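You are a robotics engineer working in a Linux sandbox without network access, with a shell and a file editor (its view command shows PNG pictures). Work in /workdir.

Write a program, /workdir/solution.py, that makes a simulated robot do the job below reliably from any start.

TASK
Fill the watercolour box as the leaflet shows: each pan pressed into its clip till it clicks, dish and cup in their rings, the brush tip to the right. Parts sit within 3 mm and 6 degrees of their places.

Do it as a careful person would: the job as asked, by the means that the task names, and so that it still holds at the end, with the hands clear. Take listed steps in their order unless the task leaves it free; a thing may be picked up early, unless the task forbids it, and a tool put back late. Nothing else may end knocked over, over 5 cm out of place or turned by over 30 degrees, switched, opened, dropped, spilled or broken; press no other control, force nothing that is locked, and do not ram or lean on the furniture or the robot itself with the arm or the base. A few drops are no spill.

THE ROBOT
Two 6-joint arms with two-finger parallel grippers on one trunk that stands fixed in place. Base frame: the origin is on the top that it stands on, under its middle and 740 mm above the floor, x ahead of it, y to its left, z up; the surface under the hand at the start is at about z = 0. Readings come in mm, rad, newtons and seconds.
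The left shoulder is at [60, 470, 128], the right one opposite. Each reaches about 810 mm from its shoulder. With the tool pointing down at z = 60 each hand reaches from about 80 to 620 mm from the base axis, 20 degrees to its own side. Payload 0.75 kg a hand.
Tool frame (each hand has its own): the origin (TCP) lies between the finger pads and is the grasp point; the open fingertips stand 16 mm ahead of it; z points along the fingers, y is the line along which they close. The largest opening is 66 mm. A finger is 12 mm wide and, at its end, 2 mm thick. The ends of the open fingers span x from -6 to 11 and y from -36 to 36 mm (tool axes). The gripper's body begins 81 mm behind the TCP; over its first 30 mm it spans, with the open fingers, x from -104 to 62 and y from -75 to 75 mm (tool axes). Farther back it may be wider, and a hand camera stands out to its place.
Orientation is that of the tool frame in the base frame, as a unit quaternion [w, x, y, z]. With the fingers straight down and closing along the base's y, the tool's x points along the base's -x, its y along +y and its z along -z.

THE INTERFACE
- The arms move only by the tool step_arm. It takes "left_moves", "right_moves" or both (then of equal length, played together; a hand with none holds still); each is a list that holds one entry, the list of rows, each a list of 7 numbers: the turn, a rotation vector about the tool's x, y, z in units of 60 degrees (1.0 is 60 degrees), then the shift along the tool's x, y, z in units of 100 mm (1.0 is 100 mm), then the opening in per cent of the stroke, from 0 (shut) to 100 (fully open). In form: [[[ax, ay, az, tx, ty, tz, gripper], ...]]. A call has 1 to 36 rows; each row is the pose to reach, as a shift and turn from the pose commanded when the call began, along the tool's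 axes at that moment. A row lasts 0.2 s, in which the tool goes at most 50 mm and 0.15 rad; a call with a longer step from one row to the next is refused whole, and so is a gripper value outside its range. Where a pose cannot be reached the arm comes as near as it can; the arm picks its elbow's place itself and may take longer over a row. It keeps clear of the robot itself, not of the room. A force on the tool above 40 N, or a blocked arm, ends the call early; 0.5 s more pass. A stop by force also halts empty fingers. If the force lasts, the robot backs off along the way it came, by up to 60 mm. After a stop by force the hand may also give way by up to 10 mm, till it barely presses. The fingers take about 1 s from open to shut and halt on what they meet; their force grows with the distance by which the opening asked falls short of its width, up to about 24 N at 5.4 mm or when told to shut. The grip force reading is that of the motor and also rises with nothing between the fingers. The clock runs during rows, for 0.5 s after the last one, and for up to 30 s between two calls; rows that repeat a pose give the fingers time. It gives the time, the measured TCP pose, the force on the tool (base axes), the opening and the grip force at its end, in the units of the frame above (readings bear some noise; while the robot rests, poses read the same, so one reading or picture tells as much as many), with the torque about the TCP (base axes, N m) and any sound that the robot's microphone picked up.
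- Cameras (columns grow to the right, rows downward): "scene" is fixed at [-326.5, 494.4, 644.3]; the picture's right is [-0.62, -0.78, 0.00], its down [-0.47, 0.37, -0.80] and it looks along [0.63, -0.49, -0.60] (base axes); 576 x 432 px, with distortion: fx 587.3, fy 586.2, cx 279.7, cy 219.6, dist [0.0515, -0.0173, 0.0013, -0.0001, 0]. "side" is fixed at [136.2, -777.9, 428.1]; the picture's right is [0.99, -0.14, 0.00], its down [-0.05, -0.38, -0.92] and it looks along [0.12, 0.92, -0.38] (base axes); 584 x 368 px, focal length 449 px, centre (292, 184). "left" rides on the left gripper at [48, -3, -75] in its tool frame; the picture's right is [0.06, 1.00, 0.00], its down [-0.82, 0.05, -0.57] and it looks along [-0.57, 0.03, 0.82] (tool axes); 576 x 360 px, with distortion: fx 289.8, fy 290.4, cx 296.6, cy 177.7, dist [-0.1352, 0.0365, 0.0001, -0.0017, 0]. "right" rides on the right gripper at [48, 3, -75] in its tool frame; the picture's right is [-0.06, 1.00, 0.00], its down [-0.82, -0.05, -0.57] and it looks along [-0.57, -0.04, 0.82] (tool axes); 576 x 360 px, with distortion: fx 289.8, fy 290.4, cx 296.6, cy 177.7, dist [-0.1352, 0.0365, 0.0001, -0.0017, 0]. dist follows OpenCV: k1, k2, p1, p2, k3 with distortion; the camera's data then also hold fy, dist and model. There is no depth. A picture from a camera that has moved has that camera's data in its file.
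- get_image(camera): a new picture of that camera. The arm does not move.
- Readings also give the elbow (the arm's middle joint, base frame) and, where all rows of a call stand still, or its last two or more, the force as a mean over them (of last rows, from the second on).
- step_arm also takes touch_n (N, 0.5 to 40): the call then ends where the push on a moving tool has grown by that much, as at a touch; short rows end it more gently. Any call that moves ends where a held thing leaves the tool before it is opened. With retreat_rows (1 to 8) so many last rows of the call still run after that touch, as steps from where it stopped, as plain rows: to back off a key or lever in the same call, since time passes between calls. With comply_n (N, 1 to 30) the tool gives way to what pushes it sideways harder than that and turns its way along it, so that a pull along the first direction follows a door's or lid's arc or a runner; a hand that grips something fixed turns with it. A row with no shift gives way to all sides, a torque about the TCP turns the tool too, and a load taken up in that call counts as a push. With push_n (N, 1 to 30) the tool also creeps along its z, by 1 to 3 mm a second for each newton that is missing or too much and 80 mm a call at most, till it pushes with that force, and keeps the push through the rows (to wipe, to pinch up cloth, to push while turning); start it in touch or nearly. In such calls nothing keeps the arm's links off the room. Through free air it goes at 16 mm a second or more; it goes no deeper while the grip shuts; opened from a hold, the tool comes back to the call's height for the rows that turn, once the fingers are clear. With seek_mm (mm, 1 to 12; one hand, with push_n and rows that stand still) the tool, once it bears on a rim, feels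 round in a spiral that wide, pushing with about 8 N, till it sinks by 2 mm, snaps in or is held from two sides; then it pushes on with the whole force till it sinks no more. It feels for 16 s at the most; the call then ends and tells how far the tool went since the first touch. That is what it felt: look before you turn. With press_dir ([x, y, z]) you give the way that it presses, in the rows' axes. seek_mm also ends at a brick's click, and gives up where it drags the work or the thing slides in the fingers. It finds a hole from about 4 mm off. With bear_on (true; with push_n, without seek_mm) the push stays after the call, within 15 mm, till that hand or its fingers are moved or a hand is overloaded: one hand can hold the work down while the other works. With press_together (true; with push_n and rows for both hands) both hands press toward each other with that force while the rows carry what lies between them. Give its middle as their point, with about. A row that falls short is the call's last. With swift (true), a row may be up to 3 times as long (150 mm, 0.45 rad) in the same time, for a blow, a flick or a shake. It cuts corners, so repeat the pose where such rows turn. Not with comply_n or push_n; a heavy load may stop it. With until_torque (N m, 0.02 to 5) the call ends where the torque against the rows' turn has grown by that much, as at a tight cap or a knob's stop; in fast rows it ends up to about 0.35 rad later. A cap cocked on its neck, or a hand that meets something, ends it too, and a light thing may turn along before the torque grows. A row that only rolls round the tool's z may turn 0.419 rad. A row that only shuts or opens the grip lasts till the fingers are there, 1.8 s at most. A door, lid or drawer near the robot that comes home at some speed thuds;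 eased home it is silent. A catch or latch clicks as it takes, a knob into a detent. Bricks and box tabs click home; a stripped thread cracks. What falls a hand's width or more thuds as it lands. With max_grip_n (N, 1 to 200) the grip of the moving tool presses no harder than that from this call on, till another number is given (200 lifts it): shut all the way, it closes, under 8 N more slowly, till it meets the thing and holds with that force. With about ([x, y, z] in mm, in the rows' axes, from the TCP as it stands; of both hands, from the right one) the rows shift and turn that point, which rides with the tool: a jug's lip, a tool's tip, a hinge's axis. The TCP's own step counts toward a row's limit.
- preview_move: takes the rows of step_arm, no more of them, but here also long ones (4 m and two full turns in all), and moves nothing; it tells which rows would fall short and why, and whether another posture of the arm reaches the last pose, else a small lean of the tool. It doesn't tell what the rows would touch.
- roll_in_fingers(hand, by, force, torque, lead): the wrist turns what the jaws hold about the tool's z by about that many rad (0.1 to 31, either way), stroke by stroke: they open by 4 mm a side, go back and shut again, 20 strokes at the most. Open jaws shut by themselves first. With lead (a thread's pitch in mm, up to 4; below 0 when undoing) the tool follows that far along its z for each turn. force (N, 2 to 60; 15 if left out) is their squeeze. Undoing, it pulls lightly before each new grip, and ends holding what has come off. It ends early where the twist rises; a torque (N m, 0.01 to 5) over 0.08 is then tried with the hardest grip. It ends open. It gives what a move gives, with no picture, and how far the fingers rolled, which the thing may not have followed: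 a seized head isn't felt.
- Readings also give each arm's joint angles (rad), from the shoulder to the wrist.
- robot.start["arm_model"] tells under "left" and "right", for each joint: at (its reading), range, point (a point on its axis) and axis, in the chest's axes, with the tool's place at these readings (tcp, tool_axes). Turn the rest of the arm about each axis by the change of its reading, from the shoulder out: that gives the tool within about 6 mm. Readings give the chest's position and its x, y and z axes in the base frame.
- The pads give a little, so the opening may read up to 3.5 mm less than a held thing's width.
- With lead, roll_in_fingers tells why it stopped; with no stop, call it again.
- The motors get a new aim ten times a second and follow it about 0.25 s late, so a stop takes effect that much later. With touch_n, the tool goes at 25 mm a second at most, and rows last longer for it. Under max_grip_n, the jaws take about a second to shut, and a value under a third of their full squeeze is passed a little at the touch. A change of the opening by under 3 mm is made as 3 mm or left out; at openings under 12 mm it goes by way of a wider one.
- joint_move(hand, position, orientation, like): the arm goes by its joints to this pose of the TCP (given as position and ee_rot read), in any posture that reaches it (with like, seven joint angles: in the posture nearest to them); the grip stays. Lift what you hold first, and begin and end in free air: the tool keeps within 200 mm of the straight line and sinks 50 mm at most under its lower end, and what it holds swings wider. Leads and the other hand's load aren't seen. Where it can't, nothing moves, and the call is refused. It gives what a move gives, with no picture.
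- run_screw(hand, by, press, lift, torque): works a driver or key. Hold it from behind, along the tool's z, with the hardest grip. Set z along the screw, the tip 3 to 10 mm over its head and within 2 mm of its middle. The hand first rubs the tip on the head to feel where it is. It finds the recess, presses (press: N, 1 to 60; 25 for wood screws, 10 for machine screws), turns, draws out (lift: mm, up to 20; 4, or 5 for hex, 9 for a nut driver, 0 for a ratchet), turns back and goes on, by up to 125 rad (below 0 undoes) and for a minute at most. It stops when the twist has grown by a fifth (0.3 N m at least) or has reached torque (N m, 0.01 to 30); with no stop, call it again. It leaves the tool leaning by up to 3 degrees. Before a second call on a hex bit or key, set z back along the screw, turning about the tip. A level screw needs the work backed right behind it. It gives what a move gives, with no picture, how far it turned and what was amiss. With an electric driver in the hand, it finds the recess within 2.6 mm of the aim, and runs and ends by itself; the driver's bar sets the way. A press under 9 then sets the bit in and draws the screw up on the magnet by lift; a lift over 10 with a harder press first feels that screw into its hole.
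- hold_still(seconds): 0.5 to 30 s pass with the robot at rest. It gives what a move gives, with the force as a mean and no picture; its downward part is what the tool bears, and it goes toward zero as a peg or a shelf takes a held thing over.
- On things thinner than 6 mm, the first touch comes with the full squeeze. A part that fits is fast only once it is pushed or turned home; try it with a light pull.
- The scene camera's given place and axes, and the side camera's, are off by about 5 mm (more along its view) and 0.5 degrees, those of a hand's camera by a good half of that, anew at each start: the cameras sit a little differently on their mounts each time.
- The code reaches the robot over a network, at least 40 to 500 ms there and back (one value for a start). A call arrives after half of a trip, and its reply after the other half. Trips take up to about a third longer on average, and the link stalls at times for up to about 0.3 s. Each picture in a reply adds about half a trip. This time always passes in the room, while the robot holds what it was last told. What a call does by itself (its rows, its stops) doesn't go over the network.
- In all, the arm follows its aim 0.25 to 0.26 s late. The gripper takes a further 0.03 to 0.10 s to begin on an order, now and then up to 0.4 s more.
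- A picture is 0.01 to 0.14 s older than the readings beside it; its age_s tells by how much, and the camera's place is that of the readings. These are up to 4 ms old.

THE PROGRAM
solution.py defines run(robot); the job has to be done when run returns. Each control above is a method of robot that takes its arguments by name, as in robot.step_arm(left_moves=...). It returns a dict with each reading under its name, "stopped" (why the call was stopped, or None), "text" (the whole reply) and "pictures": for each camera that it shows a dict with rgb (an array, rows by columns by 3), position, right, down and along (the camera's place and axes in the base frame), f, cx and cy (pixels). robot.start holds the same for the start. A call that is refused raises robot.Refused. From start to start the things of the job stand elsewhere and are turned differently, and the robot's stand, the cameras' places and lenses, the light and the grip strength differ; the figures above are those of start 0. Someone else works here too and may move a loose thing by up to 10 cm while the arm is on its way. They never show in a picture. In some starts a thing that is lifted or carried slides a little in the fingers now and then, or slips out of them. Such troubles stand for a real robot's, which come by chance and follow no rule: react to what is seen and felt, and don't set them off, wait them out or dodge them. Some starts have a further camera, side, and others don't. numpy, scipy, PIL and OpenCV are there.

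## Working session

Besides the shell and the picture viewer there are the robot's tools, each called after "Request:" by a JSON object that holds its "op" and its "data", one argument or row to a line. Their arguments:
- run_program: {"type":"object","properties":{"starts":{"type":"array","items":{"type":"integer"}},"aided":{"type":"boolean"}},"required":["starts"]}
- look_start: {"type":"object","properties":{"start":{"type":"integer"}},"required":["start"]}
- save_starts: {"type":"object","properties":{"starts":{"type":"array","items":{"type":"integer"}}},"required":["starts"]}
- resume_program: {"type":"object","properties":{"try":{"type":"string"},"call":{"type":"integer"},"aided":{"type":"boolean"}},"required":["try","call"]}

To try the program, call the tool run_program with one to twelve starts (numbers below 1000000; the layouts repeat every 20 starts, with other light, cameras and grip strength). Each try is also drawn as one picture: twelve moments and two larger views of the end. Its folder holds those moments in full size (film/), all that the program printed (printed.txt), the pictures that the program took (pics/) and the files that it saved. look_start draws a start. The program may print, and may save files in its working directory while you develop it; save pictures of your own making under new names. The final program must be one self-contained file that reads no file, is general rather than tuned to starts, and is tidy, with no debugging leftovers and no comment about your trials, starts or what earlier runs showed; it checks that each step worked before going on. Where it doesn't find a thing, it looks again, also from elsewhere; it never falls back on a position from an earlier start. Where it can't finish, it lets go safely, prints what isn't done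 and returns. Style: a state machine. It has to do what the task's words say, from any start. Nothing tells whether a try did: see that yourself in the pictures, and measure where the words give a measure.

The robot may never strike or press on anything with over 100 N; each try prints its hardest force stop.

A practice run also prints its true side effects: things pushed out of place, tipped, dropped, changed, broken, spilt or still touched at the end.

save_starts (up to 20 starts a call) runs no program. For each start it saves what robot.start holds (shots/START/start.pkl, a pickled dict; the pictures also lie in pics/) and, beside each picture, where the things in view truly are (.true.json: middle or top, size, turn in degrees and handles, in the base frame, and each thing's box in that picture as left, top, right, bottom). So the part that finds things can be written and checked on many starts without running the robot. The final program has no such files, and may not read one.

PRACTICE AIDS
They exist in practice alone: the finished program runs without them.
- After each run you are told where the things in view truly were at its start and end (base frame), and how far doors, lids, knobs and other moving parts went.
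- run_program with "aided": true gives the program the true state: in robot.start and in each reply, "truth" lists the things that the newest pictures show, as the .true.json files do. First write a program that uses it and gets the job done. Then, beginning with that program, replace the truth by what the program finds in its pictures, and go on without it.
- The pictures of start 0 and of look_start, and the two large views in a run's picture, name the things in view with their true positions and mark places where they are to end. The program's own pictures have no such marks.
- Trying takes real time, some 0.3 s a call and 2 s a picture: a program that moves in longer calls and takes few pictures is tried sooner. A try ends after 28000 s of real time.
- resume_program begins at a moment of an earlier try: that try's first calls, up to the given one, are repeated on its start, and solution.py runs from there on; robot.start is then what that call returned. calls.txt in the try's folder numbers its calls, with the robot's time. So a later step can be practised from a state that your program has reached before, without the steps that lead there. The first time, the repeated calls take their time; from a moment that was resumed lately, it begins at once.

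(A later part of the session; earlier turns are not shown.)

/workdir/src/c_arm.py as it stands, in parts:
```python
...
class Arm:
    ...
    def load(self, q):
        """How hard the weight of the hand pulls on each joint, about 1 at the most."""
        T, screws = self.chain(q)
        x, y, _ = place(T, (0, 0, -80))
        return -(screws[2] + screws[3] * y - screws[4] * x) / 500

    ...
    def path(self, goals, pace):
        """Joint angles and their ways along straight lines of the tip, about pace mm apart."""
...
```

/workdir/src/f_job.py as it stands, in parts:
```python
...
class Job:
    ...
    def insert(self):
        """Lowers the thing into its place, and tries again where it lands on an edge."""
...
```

```bash
cd /workdir && ls runs && ls -la runs/013_start4 | head -20 && grep -vE "reach|text:" runs/013_start4/dbg.txt | cut -c1-210 | sed -n 1,150p
```

```text
002_start11
003_start11
004_start0
004_start12
004_start4
004_start5
005_start11
006_start13
007_start0
008_start0
012_start0
013_start14
013_start4
013_start6
total 102468
drwxr-xr-x  4 agent agent      4096 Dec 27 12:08 .
drwxr-xr-x 16 agent agent      4096 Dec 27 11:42 ..
-rw-r--r--  1 agent agent     11856 Jan  1  1970 calls.txt
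-rw-r--r--  1 agent agent     77156 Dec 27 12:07 dbg.txt
drwxr-xr-x  2 agent agent      4096 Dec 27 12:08 film
-rw-r--r--  1 agent agent   1451451 Jan  1  1970 film.png
-rw-r--r--  1 agent agent 103271170 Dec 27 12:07 log.pkl
drwxr-xr-x  2 agent agent     12288 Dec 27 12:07 pics
-rw-r--r--  1 agent agent       248 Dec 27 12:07 printed.txt
-rw-r--r--  1 agent agent     81176 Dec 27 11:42 solution.py
[0 t=0] == prepare None
[2 t=2.7] == choose None
[2 t=2.7] == calibrate None
[3 t=4.9] == find_box None
[5 t=8.5]    search [213.81   7.3   -2.19  -0.78  -0.43  -4.67] 0.94 731
[5 t=8.5] == choose None
[5 t=8.5] == calibrate None
[7 t=12.6]    cal (np.float64(0.9263157894736842), 792)
[9 t=16.0]    cal (np.float64(0.9533678756476683), 736)
[11 t=20.7]    cal (np.float64(0.9096573208722741), 584)
[14 t=28.9]    cal (np.float64(0.839851024208566), 451)
[16 t=32.9]    cal (np.float64(0.8579234972677595), 471)
[18 t=36.8]    cal (np.float64(0.8608247422680413), 334)
[20 t=39.4]    cal (np.float64(0.8185483870967742), 406)
[20 t=39.4] == survey None
[28 t=52.8]    board [217.89   6.28   0.     0.     0.    -0.75] leaflet [413.2  -72.27   0.     0.     0.     0.  ] box [194.92   8.26   0.     0.     0.    -0.65]
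[28 t=52.8]    saw cup [ 217.   -255.04   28.83   -0.     -0.    174.74] 1.0 None
[28 t=52.8]    saw brush [ 124.54 -247.2    22.64    0.     -0.     88.86] 0.91 None
[28 t=52.8]    saw dish [ 312.96 -173.7    15.84   -0.      0.      1.35] 0.91 None
[28 t=52.8]    saw cup [ 213.45 -254.05   28.4     2.14   11.99   87.43] 0.92 None
[28 t=52.8]    saw brush [ 123.81 -245.73   22.7     0.     -0.     89.6 ] 0.91 None
[28 t=52.8]    saw dish [ 308.44 -172.69   19.72   -0.      0.      1.44] 0.79 None
[28 t=52.8]    saw dish [ 308.62 -168.64   18.33    2.96  -24.32  137.9 ] 0.97 None
[28 t=52.8] == choose None
[28 t=52.8] == calibrate None
[31 t=68.7]    cal (np.float64(0.7709137709137709), 599)
[33 t=73.0]    cal (np.float64(0.6632302405498282), 579)
[35 t=76.5]    cal (np.float64(0.6308724832214765), 470)
[37 t=80.9]    cal (np.float64(0.6284403669724771), 411)
[40 t=89.1]    cal (np.float64(0.8871527777777778), 511)
[42 t=93.0]    cal (np.float64(0.7314974182444062), 425)
[44 t=97.0]    cal (np.float64(0.8215859030837004), 373)
[46 t=99.6]    cal (np.float64(0.7944664031620553), 402)
[46 t=99.6] == survey None
[54 t=112.9]    board [217.53   7.9    0.     0.     0.    -0.5 ] leaflet [413.2  -71.8    0.     0.     0.     0.25] box [191.6   11.88   0.     0.     0.    -0.2 ]
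[54 t=112.9]    saw pan [ 46.18 267.12   5.98 109.59 142.81   0.  ] 1.0 None
[54 t=112.9]    saw pan [130.59 211.89  17.57   0.    -0.   177.72] 1.0 [132.59  69.01  31.39]
[54 t=112.9]    saw pan [ 80.2  172.38   6.63   0.     0.    70.01] 0.97 [225.34 130.07 157.13]
[54 t=112.9]    saw pan [222.09 271.19  17.77   0.    -0.     8.99] 1.0 [ 44.4  125.54  27.5 ]
[54 t=112.9]    saw pan [201.34 175.63  17.5   -0.     0.   112.03] 0.97 [43.   35.17 29.53]
[54 t=112.9]    saw pan [261.88 195.39  17.87  -0.    -0.   133.34] 0.96 [222.95 189.91  14.84]
[54 t=112.9]    saw pan [331.5  217.89  17.61  -0.    -0.    46.89] 0.99 [ 40.47  59.56 149.53]
[54 t=112.9]    saw pan [299.82 346.29  17.69   0.    -0.    44.42] 0.95 [111.23  46.27 123.17]
[54 t=112.9]    saw pan [131.1  212.42  17.68   0.    -0.    -1.87] 1.0 [129.92  65.77  27.78]
[54 t=112.9]    saw pan [223.12 271.94  17.59  -0.     0.     9.04] 0.95 [ 49.61 131.46  31.84]
[54 t=112.9]    saw pan [263.02 196.01  17.89  -0.    -0.   132.62] 0.95 [223.38 190.17  17.89]
[54 t=112.9]    saw pan [136.5  331.2   17.42  -0.     0.   148.01] 0.93 [ 23.92 140.82 131.45]
[54 t=112.9]    saw pan [332.94 218.51  17.63  -0.    -0.    47.31] 1.0 [ 42.69  62.52 153.68]
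[54 t=112.9]    saw pan [301.17 347.34  17.73   0.    -0.    45.3 ] 0.98 [108.2   42.92 121.69]
[54 t=112.9]    saw pan [263.22 196.15  17.45   0.    -0.   132.41] 1.0 [225.87 194.96  30.64]
[54 t=112.9]    saw pan [301.76 348.4   17.61  -0.    -0.    45.77] 0.98 [110.91  44.83 125.17]
[54 t=112.9]    saw pan [301.99 102.82  17.5    0.     0.    66.81] 0.97 [200.69  51.16  40.96]
[54 t=112.9]    saw pan [333.61 218.97  17.54   0.     0.    47.35] 0.93 [ 49.31  66.75 155.64]
[54 t=112.9]    saw pan [223.42 272.59  17.87  -0.    -0.     9.03] 1.0 [ 54.81 133.03  36.26]
[54 t=112.9]    saw pan [332.98 219.55  17.85   0.    -0.    47.24] 0.99 [ 46.21  68.65 168.18]
[54 t=112.9] == choose None
[54 t=112.9] == examine yellow
[57 t=131.7]    saw pan [ 43.42 266.29   7.33  92.49 120.39  42.02] 0.98 None
[57 t=131.7]    saw pan [ 78.99 175.32  17.63  -0.    -0.    69.43] 0.97 [218.49 119.06 145.71]
[57 t=131.7] == choose yellow
[57 t=131.7]    plan left [ 43.42 266.29   7.33  92.49 120.39  42.02] pick [-0.28 -0.07 -0.96] hold [-0.   -0.    1.   42.89 42.89 82.4 ] 45.0 [115.47 281.95  22.   -75.74  58.11 -58.11] False
[57 t=131.7] == approach yellow
[59 t=135.2]    saw pan [ 79.45 176.61  17.99   0.    -0.    69.73] 0.99 [208.91 113.75 136.38]
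[59 t=135.2]    saw pan [ 43.43 267.12   7.36  92.74 120.71  41.3 ] 0.77 None
[59 t=135.2]    tri [ 43.48 266.47   7.46  92.65 120.76  41.33]
[59 t=135.2]    hover [ 0.07 -0.16 -0.16 -0.17 -0.56  0.04]
[59 t=135.2] == grip yellow
[62 t=141.1]    grip 28.8 [0.57 0.85 4.71]
[63 t=142.5] == set_down yellow
[65 t=145.7]    held [ 0.99  0.08 -1.22  0.04 -2.07  0.06] 0.52 32
[72 t=159.6]    saw pan [125.67 282.15  18.84 109.73 142.7    0.  ] 1.0 None
[72 t=159.6]    saw pan [ 79.12 176.75  17.46   0.     0.    70.12] 0.97 [229.8  128.55 154.4 ]
[72 t=159.6]    saw pan [136.23 331.8   17.18   0.    -0.   147.52] 0.99 [ 25.37 139.22 129.95]
[72 t=159.6]    saw pan [222.75 272.57  17.29   0.    -0.     8.55] 0.95 [ 51.48 131.95  32.47]
[72 t=159.6]    saw pan [300.22 348.09  17.54   0.    -0.    44.82] 0.99 [106.95  42.85 121.26]
[72 t=159.6]    saw pan [262.17 196.94  17.84  -0.    -0.   133.09] 0.97 [233.48 201.02  26.24]
[72 t=159.6]    saw pan [332.25 219.46  17.51  -0.    -0.    46.98] 0.98 [ 48.93  66.27 158.77]
[72 t=159.6] == choose yellow
[72 t=159.6] == examine yellow
[75 t=170.3]    saw pan [126.19 281.74  19.06 110.65 141.99  -0.  ] 1.0 None
[75 t=170.3]    saw pan [136.04 331.31  17.26   0.    -0.   148.27] 0.98 [ 20.59 123.56 115.96]
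[75 t=170.3]    saw pan [201.63 176.18  17.82   0.    -0.   111.55] 0.98 [56.41 47.58 40.36]
[75 t=170.3] == choose yellow
[75 t=170.3]    plan left [126.19 281.74  19.06 110.65 141.99  -0.  ] pick [ 0.69  0.17 -0.71] hold [  0.    -0.     1.   -35.18 -35.18  84.93] 45.0 [114.23 281.62  22.    75.74 -58.11 -58.11] False
[75 t=170.3] == approach yellow
[77 t=176.5]    saw pan [126.06 283.68  18.89 110.74 141.92   0.  ] 1.0 None
[77 t=176.5]    saw pan [136.75 333.39  16.96  -0.    -0.   147.87] 1.0 [ 21.27 108.42 100.7 ]
[77 t=176.5]    saw pan [201.55 179.69  16.2   -0.     0.   112.11] 0.98 [40.89 33.25 27.9 ]
[77 t=176.5]    tri [126.41 282.05  19.42 110.91 141.78   0.  ]
[77 t=176.5]    hover [ 0.46 -0.24 -0.05 -0.15  0.    0.15]
[77 t=176.5] == grip yellow
[80 t=182.2]    grip 28.8 [-0.65 -0.78  1.6 ]
[81 t=183.5] == set_down yellow
[83 t=188.6]    held [ 0.66 -0.04 -0.15  0.18  0.38 -0.3 ] 0.41 28
[90 t=203.9]    saw pan [112.16 280.47  21.88  62.6   78.8   78.8 ] 0.95 None
[90 t=203.9]    saw pan [222.67 272.55  17.38   0.     0.     8.5 ] 1.0 [ 47.19 122.66  29.15]
[90 t=203.9]    saw pan [ 78.84 175.79  15.99   0.    -0.    69.84] 0.98 [210.16 116.52 140.33]
[90 t=203.9]    saw pan [136.02 331.82  17.2    0.     0.   147.7 ] 1.0 [ 20.82 125.19 117.22]
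[90 t=203.9]    saw pan [300.22 348.12  17.55   0.    -0.    44.88] 0.99 [ 96.19  37.72 109.54]
[90 t=203.9]    saw pan [332.18 219.38  17.58  -0.    -0.    47.06] 0.99 [ 40.15  57.75 143.05]
[90 t=203.9]    saw pan [262.08 196.83  17.86  -0.    -0.   132.85] 0.98 [213.32 182.84  22.57]
[90 t=203.9] == choose yellow
[90 t=203.9] == examine yellow
[93 t=213.2]    saw pan [136.17 331.16  17.33   0.    -0.   147.99] 1.0 [ 20.48 131.43 123.73]
[93 t=213.2]    saw pan [112.56 279.76  21.77 -62.34 -79.15  79.15] 1.0 None
[93 t=213.2]    saw pan [130.8  212.41  17.34   0.    -0.   177.9 ] 0.98 [129.35  69.68  35.18]
[93 t=213.2] == choose yellow
[93 t=213.2]    plan left [112.56 279.76  21.77 -62.34 -79.15  79.15] pick [ 0.69  0.17 -0.71] hold [  -0.      0.      1.   -100.85 -100.85   41.77] 45.0 [114.23 281.62  18.5   -0.    -0.   -75.01] False
[93 t=213.2] == approach yellow
[95 t=219.9]    saw pan [114.5  281.6   20.43  46.88  67.89  80.85] 1.0 None
[95 t=219.9]    saw pan [136.59 333.34  16.6   -0.    -0.   147.7 ] 1.0 [ 26.83 111.41 103.89]
[95 t=219.9]    saw pan [200.99 179.85  16.16  -0.    -0.   112.11] 0.98 [36.32 29.04 24.09]
[95 t=219.9]    tri [114.5  281.6   20.43  46.88  67.89  80.85]
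[95 t=219.9]    hover [   0.97   -1.24    4.54   -6.29 -164.03    8.78]
[95 t=219.9] == choose yellow
[95 t=219.9]    plan left [114.5  281.6   20.43  46.88  67.89  80.85] pick [-0.6  -0.22 -0.77] hold [   0.     -0.      1.   -107.29  107.29  -33.83] 45.0 [115.47 281.95  18.5   -0.     0.   105.01] False
[95 t=219.9] == approach yellow
[98 t=229.2]    saw pan [130.73 212.77  17.73   0.    -0.   178.18] 0.99 [118.55  65.33  35.15]
[98 t=229.2]    saw pan [135.35 331.67  17.33   0.     0.   147.95] 1.0 [ 22.1  115.69 108.33]
[98 t=229.2]    saw pan [112.39 280.1   21.83 -62.08 -79.48  79.48] 0.89 None
[98 t=229.2]    tri [113.01 279.9   22.41 -62.3  -79.19  79.19]
[98 t=229.2]    hover [ -2.8    1.56   1.7    9.81 164.03   4.6 ]
[98 t=229.2] == choose yellow
[98 t=229.2]    plan left [113.01 279.9   22.41 -62.3  -79.19  79.19] pick [ 0.69  0.17 -0.71] hold [  -0.      0.      1.   -100.85 -100.85   41.77] 45.0 [114.23 281.62  18.5   -0.    -0.   -75.01] False
[98 t=229.2] == approach yellow
[101 t=238.8]    saw pan [113.66 282.89  20.47  59.7   66.16  91.92] 1.0 None
[101 t=238.8]    saw pan [136.6  333.32  16.58  -0.    -0.   147.74] 1.0 [ 29.29 122.64 114.7 ]
[101 t=238.8]    saw pan [200.94 179.84  16.17  -0.     0.   112.15] 0.99 [43.91 35.75 30.32]
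[101 t=238.8]    tri [113.66 282.89  20.47  59.7   66.16  91.92]
[101 t=238.8]    hover [  -0.21   -2.85    4.28    7.12 -167.11   -9.2 ]
[101 t=238.8] == choose yellow
[101 t=238.8]    plan left [113.66 282.89  20.47  59.7   66.16  91.92] pick [-0.68 -0.08 -0.73] hold [  0.     0.     1.   107.29 107.29  33.83] 45.0 [115.47 281.95  18.5    0.     0.   -75.01] False
[101 t=238.8] == approach yellow
[103 t=246.3]    saw pan [130.69 213.26  17.88   0.    -0.   178.08] 0.99 [135.71  77.86  45.17]
[103 t=246.3] == choose yellow
[103 t=246.3]    plan left [263.22 196.15  17.45   0.    -0.   132.41] pick [ 0.25  0.23 -0.94] hold [  -0.86    0.      2.36 -116.41  116.41  -20.53] 45.0 [ 44.    82.    22.1    0.    -0.   180.01] True
[103 t=246.3] == approach yellow
[105 t=252.7]    saw pan [262.91 197.31  17.47   0.     0.   132.71] 1.0 [215.55 182.2    6.86]
[105 t=252.7]    saw pan [223.34 273.19  17.41   0.     0.     8.77] 0.97 [ 39.45 110.66  25.57]
[105 t=252.7]    saw pan [414.74 124.61   7.21 101.9   81.34   5.23] 0.98 None
[105 t=252.7]    hover [ 0.53 -1.07  0.17  0.1  -0.   -0.28]
[105 t=252.7] == choose yellow
[105 t=252.7] == examine yellow
[107 t=259.4] == choose yellow
[107 t=259.4]    plan left [262.91 197.31  17.47   0.     0.   132.71] pick [ 0.25  0.23 -0.94] hold [  -0.86    0.      2.36 -116.41  116.41  -20.53] 45.0 [ 44.    82.    22.1    0.    -0.   180.01] True
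[107 t=259.4] == approach yellow
[109 t=266.6]    saw pan [263.16 197.34  17.64   0.     0.   132.79] 1.0 [231.03 196.37   7.36]
[109 t=266.6]    saw pan [223.63 273.2   17.36   0.     0.     8.77] 0.99 [ 43.27 118.21  28.76]
[109 t=266.6]    hover [ 0.24  0.14 -0.09  0.03 -0.   -0.08]
[109 t=266.6] == grip yellow
```

View /workdir/runs/013_start4/film.png

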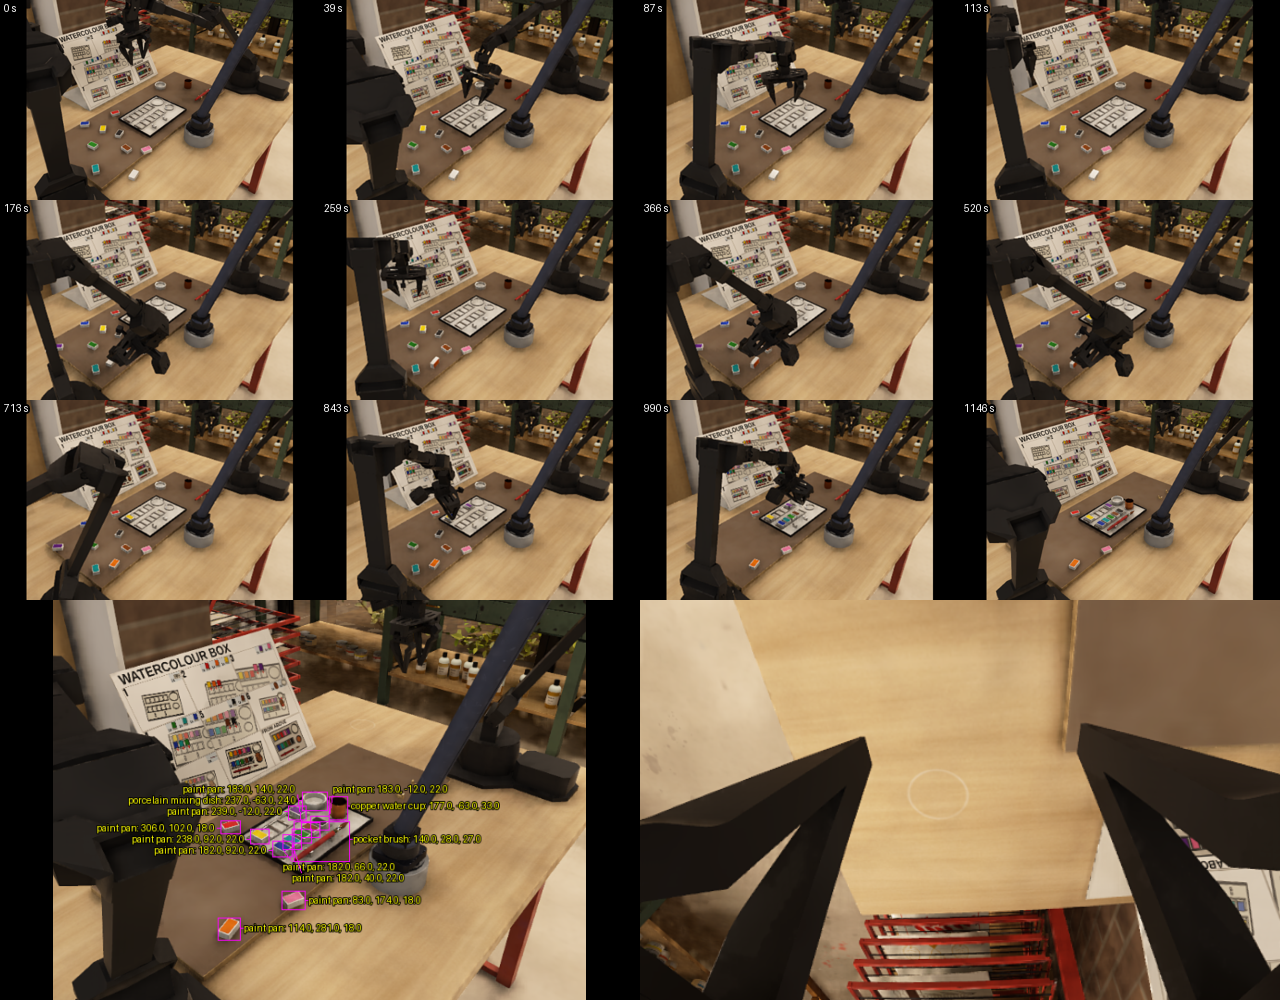

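```bash
cd /workdir && cat > tmp/dbg.sh <<'E'
#!/bin/bash
# dbg.sh run from to : compact log
awk -v a=$2 -v b=$3 '{n=substr($1,2)+0; if(n>=a&&n<=b) print}' runs/$1/dbg.txt | grep -vE "${4:-reach|text:|saw pan.*\]$}" | sed -E 's/ t=[0-9.]+\]/]/; s/ +/ /g; s/\[ /[/g' | cut -c1-190
E
chmod +x tmp/dbg.sh; tmp/dbg.sh 013_start4 110 380 "reach|saw pan.*\]$|== (approach|choose)|text: (Picture|picture)" | head -230
```

```text
[112] grip 28.8 [-0.55 -0.52 3.93]
[113] == carry yellow
[115] held [1.38 0.04 -0.19 -0.11 1.06 0.12] 0.94 131
[115] box [-0.27 0.4 -0.63 0.27 -0.24 -0.07] 0.71 275
[115] == insert yellow
[117] held [1.52 0.05 -0.51 -0.15 0.67 0.02] 1.0 140
[117] box [0.13 0.19 0.27 -0.13 -0.05 0.05] 0.6 218
[117] off [-0.03 -1.88 7.4 ]
[120] down [0.21 0.61 0.16] [-0.65 2.63 11.51]
[120] == press yellow
[121] text: heard: snap
[121] press 16 [235.49 94.02 22.55] [-0.08 2.04 20.9 ]
[121] == release yellow
[123] == check yellow
[126] box [-0.21 -0.12 0.02 -0.14 0.14 -0.07] 0.71 309
[126] home yellow [0.22 -0.26 -0. -1.51 -0.02 -0. ] 1.0 192
[126] plan left [130.69 213.26 17.88 0. -0. 178.08] pick [0.01 0.34 -0.94] hold [-0.86 0. 2.36 -116.41 116.41 -20.53] 45.0 [44. 56. 22.1 0. -0. 180.01] True
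[128] hover [0.13 0.62 0.2 -0.1 0. 0.28]
[128] == survey orange
[136] saw pan [114. 280.71 20.61 -57.4 -94.2 64.12] 1.0 None
[136] saw pan [112.16 279.95 21.52 -62.29 -79.2 79.2 ] 0.99 None
[136] == examine orange
[138] saw pan [120.4 282.62 16.5 29.81 51.51 78.87] 0.99 None
[138] saw pan [297.16 347.52 17.75 -0. -0. 44.84] 0.96 None
[138] == survey orange
[146] saw pan [113.16 280.11 20.88 62.04 64.28 95.4 ] 1.0 None
[146] saw pan [112.03 280.06 21.55 -62.26 -79.25 79.25] 0.97 None
[146] == examine orange
[149] saw pan [112.32 279.55 21.67 -62.5 -78.93 78.93] 0.99 None
[149] plan left [112.32 279.55 21.67 -62.5 -78.93 78.93] pick [0.69 0.16 -0.71] hold [-0. 0. 1. -100.85 -100.85 41.77] 45.0 [114.23 281.62 18.5 -0. -0. -75.01] False
[151] saw pan [113.41 283.11 21.57 59.99 65.34 93.42] 1.0 None
[151] tri [113.41 283.11 21.57 59.99 65.34 93.42]
[151] hover [1.49 -3.34 3.36 7.6 -166.33 -11.32]
[151] plan left [113.41 283.11 21.57 59.99 65.34 93.42] pick [-0.67 -0.07 -0.74] hold [0. 0. 1. 107.29 107.29 33.83] 45.0 [115.47 281.95 18.5 0. 0. -75.01] False
[154] saw pan [112.1 280.12 21.82 -62.37 -79.1 79.1 ] 0.92 None
[154] tri [112.87 279.73 22.45 -62.47 -78.97 78.97]
[154] hover [-2.21 2.98 1.94 -12.42 166.33 -5.58]
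[154] plan left [112.87 279.73 22.45 -62.47 -78.97 78.97] pick [0.69 0.16 -0.71] hold [-0. 0. 1. -100.85 -100.85 41.77] 45.0 [114.23 281.62 18.5 -0. -0. -75.01] False
[157] saw pan [113.26 282.69 20.46 60.28 66.96 92.06] 1.0 None
[157] tri [113.26 282.69 20.46 60.28 66.96 92.06]
[157] hover [-0.45 -2.91 4.12 6.78 -167.87 -10.33]
[157] plan left [113.26 282.69 20.46 60.28 66.96 92.06] pick [-0.69 -0.09 -0.72] hold [0. 0. 1. 107.29 107.29 33.83] 45.0 [115.47 281.95 18.5 0. 0. -75.01] False
[160] == survey orange
[169] saw pan [113.02 280.33 21.57 63.6 65.78 95.29] 1.0 None
[169] saw pan [112.12 279.77 21.56 -62.62 -78.78 78.78] 1.0 None
[169] == examine red
[172] saw pan [112.62 279.64 21.7 -62.33 -79.16 79.16] 1.0 None
[172] plan left [112.62 279.64 21.7 -62.33 -79.16 79.16] pick [0.69 0.17 -0.71] hold [-0. 0. 1. -100.85 -100.85 41.77] 45.0 [114.23 281.62 18.5 -0. -0. -75.01] False
[174] saw pan [114.07 283.11 19.17 60.13 63.69 95.07] 1.0 None
[174] tri [114.07 283.11 19.17 60.13 63.69 95.07]
[174] hover [0.04 -3.17 5.32 9.14 -164.88 -12.43]
[174] plan left [114.07 283.11 19.17 60.13 63.69 95.07] pick [-0.53 0. -0.85] hold [-0. -0. 1. 100.85 -100.85 -41.77] 45.0 [114.23 281.62 18.5 0. -0. 105.01] False
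[177] saw pan [109.34 281.37 19.81 72.59 85.95 76.49] 0.96 None
[177] tri [109.34 281.37 19.81 72.59 85.95 76.49]
[177] hover [4.28 -0.19 2.03 2.12 24.48 6.26]
[177] plan left [109.34 281.37 19.81 72.59 85.95 76.49] pick [-0.64 -0.09 -0.76] hold [0. 0. 1. 90.74 -90.74 -52.39] 45.0 [114.23 281.62 20.75 -10.54 -13.74 104.33] False
[179] saw pan [109.04 280.77 20.17 72.76 85.51 76.23] 1.0 None
[179] tri [111.85 279.61 22.04 62.44 79.01 79.01]
[179] hover [0.17 -2.04 -3.14 3.65 -10.17 2.54]
[179] == grip red
[182] grip 28.8 [0.43 -0.14 1.22]
[183] == set_down red
[186] held [-0.71 0.01 -1.16 0.23 -1.77 -0.34] 0.74 43
[193] saw pan [114.42 281.08 18.13 110.14 142.39 -0. ] 0.95 None
[193] == examine red
[196] saw pan [114.43 280.76 18.42 110.26 142.29 -0. ] 1.0 None
[196] plan left [114.43 280.76 18.42 110.26 142.29 -0. ] pick [0.68 0.18 -0.71] hold [0. -0. 1. -35.18 -35.18 84.93] 45.0 [114.23 281.62 22. 75.74 -58.11 -58.11] False
[198] saw pan [114.52 282.69 18.26 110.09 142.43 0. ] 1.0 None
[198] tri [114.78 281.12 19. 110.26 142.3 0. ]
[198] hover [0.72 -0.25 -0.1 0. 0. -0. ]
[198] == grip red
[201] grip 28.8 [-0.57 -1.81 2.12]
[202] == set_down red
[204] held [0.42 -0.28 -0.55 0.39 1.77 -0.25] 0.44 30
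[211] saw pan [113.28 281.33 21.85 62.54 78.89 78.89] 0.9 None
[211] == examine red
[214] saw pan [113.27 280.8 21.62 -62.6 -78.81 78.81] 1.0 None
[214] plan left [113.27 280.8 21.62 -62.6 -78.81 78.81] pick [0.69 0.16 -0.71] hold [-0. 0. 1. -100.85 -100.85 41.77] 45.0 [114.23 281.62 18.5 -0. -0. -75.01] False
[216] saw pan [114.81 283.76 20.37 59.22 64.59 93.78] 1.0 None
[216] tri [114.81 283.76 20.37 59.22 64.59 93.78]
[216] hover [0.89 -2.67 4.39 7.27 -165.42 -11.34]
[216] plan left [114.81 283.76 20.37 59.22 64.59 93.78] pick [-0.66 -0.07 -0.75] hold [0. 0. 1. 107.29 107.29 33.83] 45.0 [115.47 281.95 18.5 0. 0. -75.01] False
[219] saw pan [114.05 281.09 22.16 -62.78 -78.57 78.57] 0.98 None
[219] tri [113.7 280.9 22.21 -62.6 -78.81 78.81]
[219] hover [-3.09 2.18 1.52 -12.44 165.42 -5.18]
[219] plan left [113.7 280.9 22.21 -62.6 -78.81 78.81] pick [0.69 0.16 -0.71] hold [-0. 0. 1. -100.85 -100.85 41.77] 45.0 [114.23 281.62 18.5 -0. -0. -75.01] False
[222] saw pan [114.94 283.87 20.58 59.15 64.91 92.67] 1.0 None
[222] tri [114.94 283.87 20.58 59.15 64.91 92.67]
[222] hover [0.41 -2.73 4.45 7. -165.87 -10.03]
[222] plan left [114.94 283.87 20.58 59.15 64.91 92.67] pick [-0.66 -0.07 -0.75] hold [0. 0. 1. 107.29 107.29 33.83] 45.0 [115.47 281.95 18.5 0. 0. -75.01] False
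[225] saw pan [113.12 281.03 21.99 -62.66 -78.73 78.73] 0.95 None
[225] tri [114.1 281. 22.81 -62.62 -78.78 78.78]
[225] hover [-3.11 2.25 1.07 -11.14 165.88 -5.11]
[225] plan left [114.1 281. 22.81 -62.62 -78.78 78.78] pick [0.69 0.16 -0.71] hold [-0. 0. 1. -100.85 -100.85 41.77] 45.0 [114.23 281.62 18.5 -0. -0. -75.01] False
[228] saw pan [114.66 283.13 23.23 -67.67 -86.2 74.05] 0.83 None
[228] tri [114.71 281.61 24.08 -70.28 -87.73 73.32]
[228] hover [1.22 -0.46 -0.37 -0.33 10.99 -0.98]
[228] plan left [114.71 281.61 24.08 -70.28 -87.73 73.32] pick [0.7 0.16 -0.69] hold [0. 0. 1. -94.16 -94.16 49.02] 45.0 [114.23 281.62 20.06 8.53 -6.54 -74.8 ] False
[230] saw pan [115.01 282.97 23.94 -70.84 -88.18 72.71] 0.99 None
[230] tri [115.04 281.64 24.54 -70.85 -88.1 72.94]
[230] hover [0.55 0.05 -0.08 -0.18 0.62 0.01]
[230] == grip red
[233] grip 28.8 [-0.84 -1.48 2.24]
[234] == set_down red
[237] held [-9.82 0. -8.53 0.03 22.13 -0.29] 0.7 39
[240] TROUBLE the left arm fell short
[240] == recover red
[242] == give_up red
[244] text: stops so far: 1, the hardest at 40 N
[244] text: stopped in row 1 (left hand): the force on the tool passed its limit at 40 N (the readings are from after the stop); the commanded pose is now the measured one
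[244] TROUBLE the left arm was stopped: stopped in row 1 (left hand): the force on the tool passed its limit at 40 N (the readings are from after the stop); the commanded pose is now the mea
[244] == recover red
[245] text: stops so far: 1, the hardest at 40 N
[246] text: stops so far: 1, the hardest at 40 N
[247] text: stops so far: 1, the hardest at 40 N
[248] text: stops so far: 1, the hardest at 40 N
[249] text: stops so far: 1, the hardest at 40 N
[250] saw pan [424.11 137.82 8.77 4.9 -113.7 126.26] 0.82 None
[250] == prepare red
[250] == examine red
[250] == survey red
[251] text: stops so far: 1, the hardest at 40 N
[253] text: stops so far: 1, the hardest at 40 N
[255] text: stops so far: 1, the hardest at 40 N
[257] text: stops so far: 1, the hardest at 40 N
[258] == survey pink
[259] text: stops so far: 1, the hardest at 40 N
[261] text: stops so far: 1, the hardest at 40 N
[263] text: stops so far: 1, the hardest at 40 N
[265] text: stops so far: 1, the hardest at 40 N
[266] == survey pink
[267] text: stops so far: 1, the hardest at 40 N
[269] text: stops so far: 1, the hardest at 40 N
[271] text: stops so far: 1, the hardest at 40 N
[273] text: stops so far: 1, the hardest at 40 N
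[274] == survey pink
[275] text: stops so far: 1, the hardest at 40 N
[277] text: stops so far: 1, the hardest at 40 N
[279] text: stops so far: 1, the hardest at 40 N
[281] text: stops so far: 1, the hardest at 40 N
[282] saw pan [151.75 534.18 13.98 -87.25 -36.22 -116.68] 0.84 None
[282] == examine pink
[283] text: stops so far: 1, the hardest at 40 N
[284] text: stops so far: 1, the hardest at 40 N
[285] saw pan [136.95 332.31 17.2 0. 0. 148.31] 0.87 None
[285] == survey pink
[286] text: stops so far: 1, the hardest at 40 N
[287] text: stops so far: 1, the hardest at 40 N
[289] text: stops so far: 1, the hardest at 40 N
[291] text: stops so far: 1, the hardest at 40 N
[293] text: stops so far: 1, the hardest at 40 N
[294] saw pan [152.31 533.93 14.06 -89.43 -36.33 -117.6 ] 0.96 None
[294] == examine pink
[295] text: stops so far: 1, the hardest at 40 N
[296] text: stops so far: 1, the hardest at 40 N
[297] saw pan [136.29 327.94 14.84 0. 0. 148.9 ] 0.93 None
[297] == survey pink
[298] text: stops so far: 1, the hardest at 40 N
[299] text: stops so far: 1, the hardest at 40 N
[301] text: stops so far: 1, the hardest at 40 N
[303] text: stops so far: 1, the hardest at 40 N
[305] text: stops so far: 1, the hardest at 40 N
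[306] saw pan [152. 534.26 13.8 -87.6 -36.94 -115.65] 0.94 None
[306] == examine violet
[307] text: stops so far: 1, the hardest at 40 N
[308] text: stops so far: 1, the hardest at 40 N
[309] saw pan [136.28 332.25 17.72 47.77 173.56 -0. ] 0.99 None
[309] plan left [301.4 348.69 17.55 -0. -0. 45.74] pick [-0.24 0.24 -0.94] hold [-0.86 0. 2.36 -116.41 116.41 -20.53] 45.0 [44. -22. 22.1 0. 0. 0. ] True
[310] text: stops so far: 1, the hardest at 40 N
[311] text: stops so far: 1, the hardest at 40 N
[312] hover [0.91 -0.1 -0.09 -0.12 0. 0.32]
[312] == grip violet
[313] text: stops so far: 1, the hardest at 40 N
[314] text: stops so far: 1, the hardest at 40 N
[315] text: stops so far: 1, the hardest at 40 N
[316] text: stops so far: 1, the hardest at 40 N
[317] text: stops so far: 1, the hardest at 40 N
[318] text: stops so far: 1, the hardest at 40 N
[319] text: stops so far: 1, the hardest at 40 N
[319] grip 28.8 [4.05 -2.36 -0.63]
[320] text: stops so far: 1, the hardest at 40 N
[320] == carry violet
[321] text: stops so far: 1, the hardest at 40 N
[322] text: stops so far: 1, the hardest at 40 N
[323] held [0.26 0.05 -0.63 -0.18 1.04 -0.23] 0.96 133
[323] box [0.93 -0.56 -0.01 0.09 -0.01 0.07] 0.77 261
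[323] == insert violet
[324] text: stops so far: 1, the hardest at 40 N
[325] text: stops so far: 1, the hardest at 40 N
[326] held [0.44 -0.01 -1.12 -0. 0.52 -0.23] 1.0 138
[326] box [-0.51 0.35 -0.07 -0.13 0.01 -0.07] 0.73 198
[326] off [-1.22 1.23 5.17]
[327] text: stops so far: 1, the hardest at 40 N
[328] text: stops so far: 1, the hardest at 40 N
[329] text: stops so far: 1, the hardest at 40 N
[330] text: stops so far: 1, the hardest at 40 N
[331] text: stops so far: 1, the hardest at 40 N
[332] text: stops so far: 1, the hardest at 40 N
[332] down [-0.97 -1.85 4. ] [2.06 -3.43 8.2 ]
[333] text: stops so far: 1, the hardest at 40 N
[334] text: stops so far: 1, the hardest at 40 N
[335] held [0.44 0.01 -1.13 0. 0.36 -0.15] 1.0 138
[335] box [0.26 -0.11 -0.12 0.03 -0.09 -0.03] 0.77 216
[335] off [0.1 -1.31 8.88]
[336] text: stops so far: 1, the hardest at 40 N
[337] text: stops so far: 1, the hardest at 40 N
[338] text: stops so far: 1, the hardest at 40 N
[339] text: stops so far: 1, the hardest at 40 N
[340] text: stops so far: 1, the hardest at 40 N
[341] text: stops so far: 1, the hardest at 40 N
[341] down [0.26 -3.73 3.97] [-0.37 -0.09 7.9 ]
[342] text: stops so far: 1, the hardest at 40 N
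[343] text: stops so far: 1, the hardest at 40 N
[344] held [0.37 0.02 -1.05 -0.3 -0. -0.42] 1.0 138
[344] box [0.07 -0.04 0.24 -0.05 0.04 0.05] 0.75 207
[344] off [-1.09 -0.95 5.43]
[345] text: stops so far: 1, the hardest at 40 N
[346] text: stops so far: 1, the hardest at 40 N
[347] text: stops so far: 1, the hardest at 40 N
[347] down [0.38 -2.75 3.58] [0.19 -0.49 7.31]
[348] text: stops so far: 1, the hardest at 40 N
[349] text: stops so far: 1, the hardest at 40 N
[350] held [0.42 0.03 -1.09 0.01 0.38 -0.14] 1.0 138
[350] box [-0.13 0.01 -0.17 0.04 -0.03 -0. ] 0.77 217
[350] off [0.25 -1.4 6.89]
[351] text: stops so far: 1, the hardest at 40 N
[352] text: stops so far: 1, the hardest at 40 N
[353] text: stops so far: 1, the hardest at 40 N
[353] down [1.01 0.08 1.01] [0.26 -1.78 6.25]
[353] == press violet
```

```bash
cd /workdir && export OMP_NUM_THREADS=1 OPENBLAS_NUM_THREADS=1 && cat tmp/mont.py dev/fake.py && cat > tmp/show.py <<'E'
import sys,pickle,cv2,numpy as np
sys.path.insert(0,'tmp'); from mont import mont
run=sys.argv[1]; st,log=pickle.load(open(f'runs/{run}/log.pkl','rb')); ims=[]
for a in sys.argv[3:]:
    n,kw,r=log[int(a)-1]; assert n=='get_image',(a,n)
    im=np.ascontiguousarray(r['pictures'][kw['camera']]['rgb'][:,:,::-1]); cv2.putText(im,a,(5,20),0,0.7,(0,255,255),2); ims.append(im)
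while len(ims)%3 and len(ims)>3: ims.append(ims[0]*0)
cv2.imwrite(sys.argv[2],np.vstack([np.hstack(ims[i:i+3]) for i in range(0,len(ims),3)]))
E
python3 tmp/show.py 013_start4 tmp/a.png 57 59 65 93 95 98 103 105 237
```

```text
import cv2, numpy as np, sys
def mont(files, cols, scale=1.0, out='tmp/m.png'):
    ims=[cv2.imread(f) if isinstance(f,str) else f for f in files]
    ims=[i for i in ims if i is not None]
    ims=[cv2.resize(i,None,fx=scale,fy=scale,interpolation=cv2.INTER_CUBIC if scale>1 else cv2.INTER_AREA) for i in ims]
    h=max(i.shape[0] for i in ims); w=max(i.shape[1] for i in ims)
    rows=(len(ims)+cols-1)//cols
    M=np.zeros((rows*h,cols*w,3),np.uint8)
    for k,i in enumerate(ims):
        M[k//cols*h:k//cols*h+i.shape[0], k%cols*w:k%cols*w+i.shape[1]]=i
    cv2.imwrite(out,M)
if __name__=='__main__':
    mont(sys.argv[4:],int(sys.argv[2]),float(sys.argv[3]),sys.argv[1])
import pickle,numpy as np
class Replay:
    class Refused(Exception): pass
    class End(BaseException): pass
    def __init__(s,run):
        s.start,s.log=pickle.load(open(f'runs/{run}/log.pkl','rb')); s.i=0
    def __getattr__(s,name):
        def call(**kw):
            if s.i>=len(s.log): raise s.End('end of log')
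            n,k,r=s.log[s.i]; s.i+=1
            if n!=name: raise s.End(f'diverged at {s.i}: {name} vs {n}')
            if isinstance(r,tuple): raise s.Refused(r[1])
            return r
        return call
```

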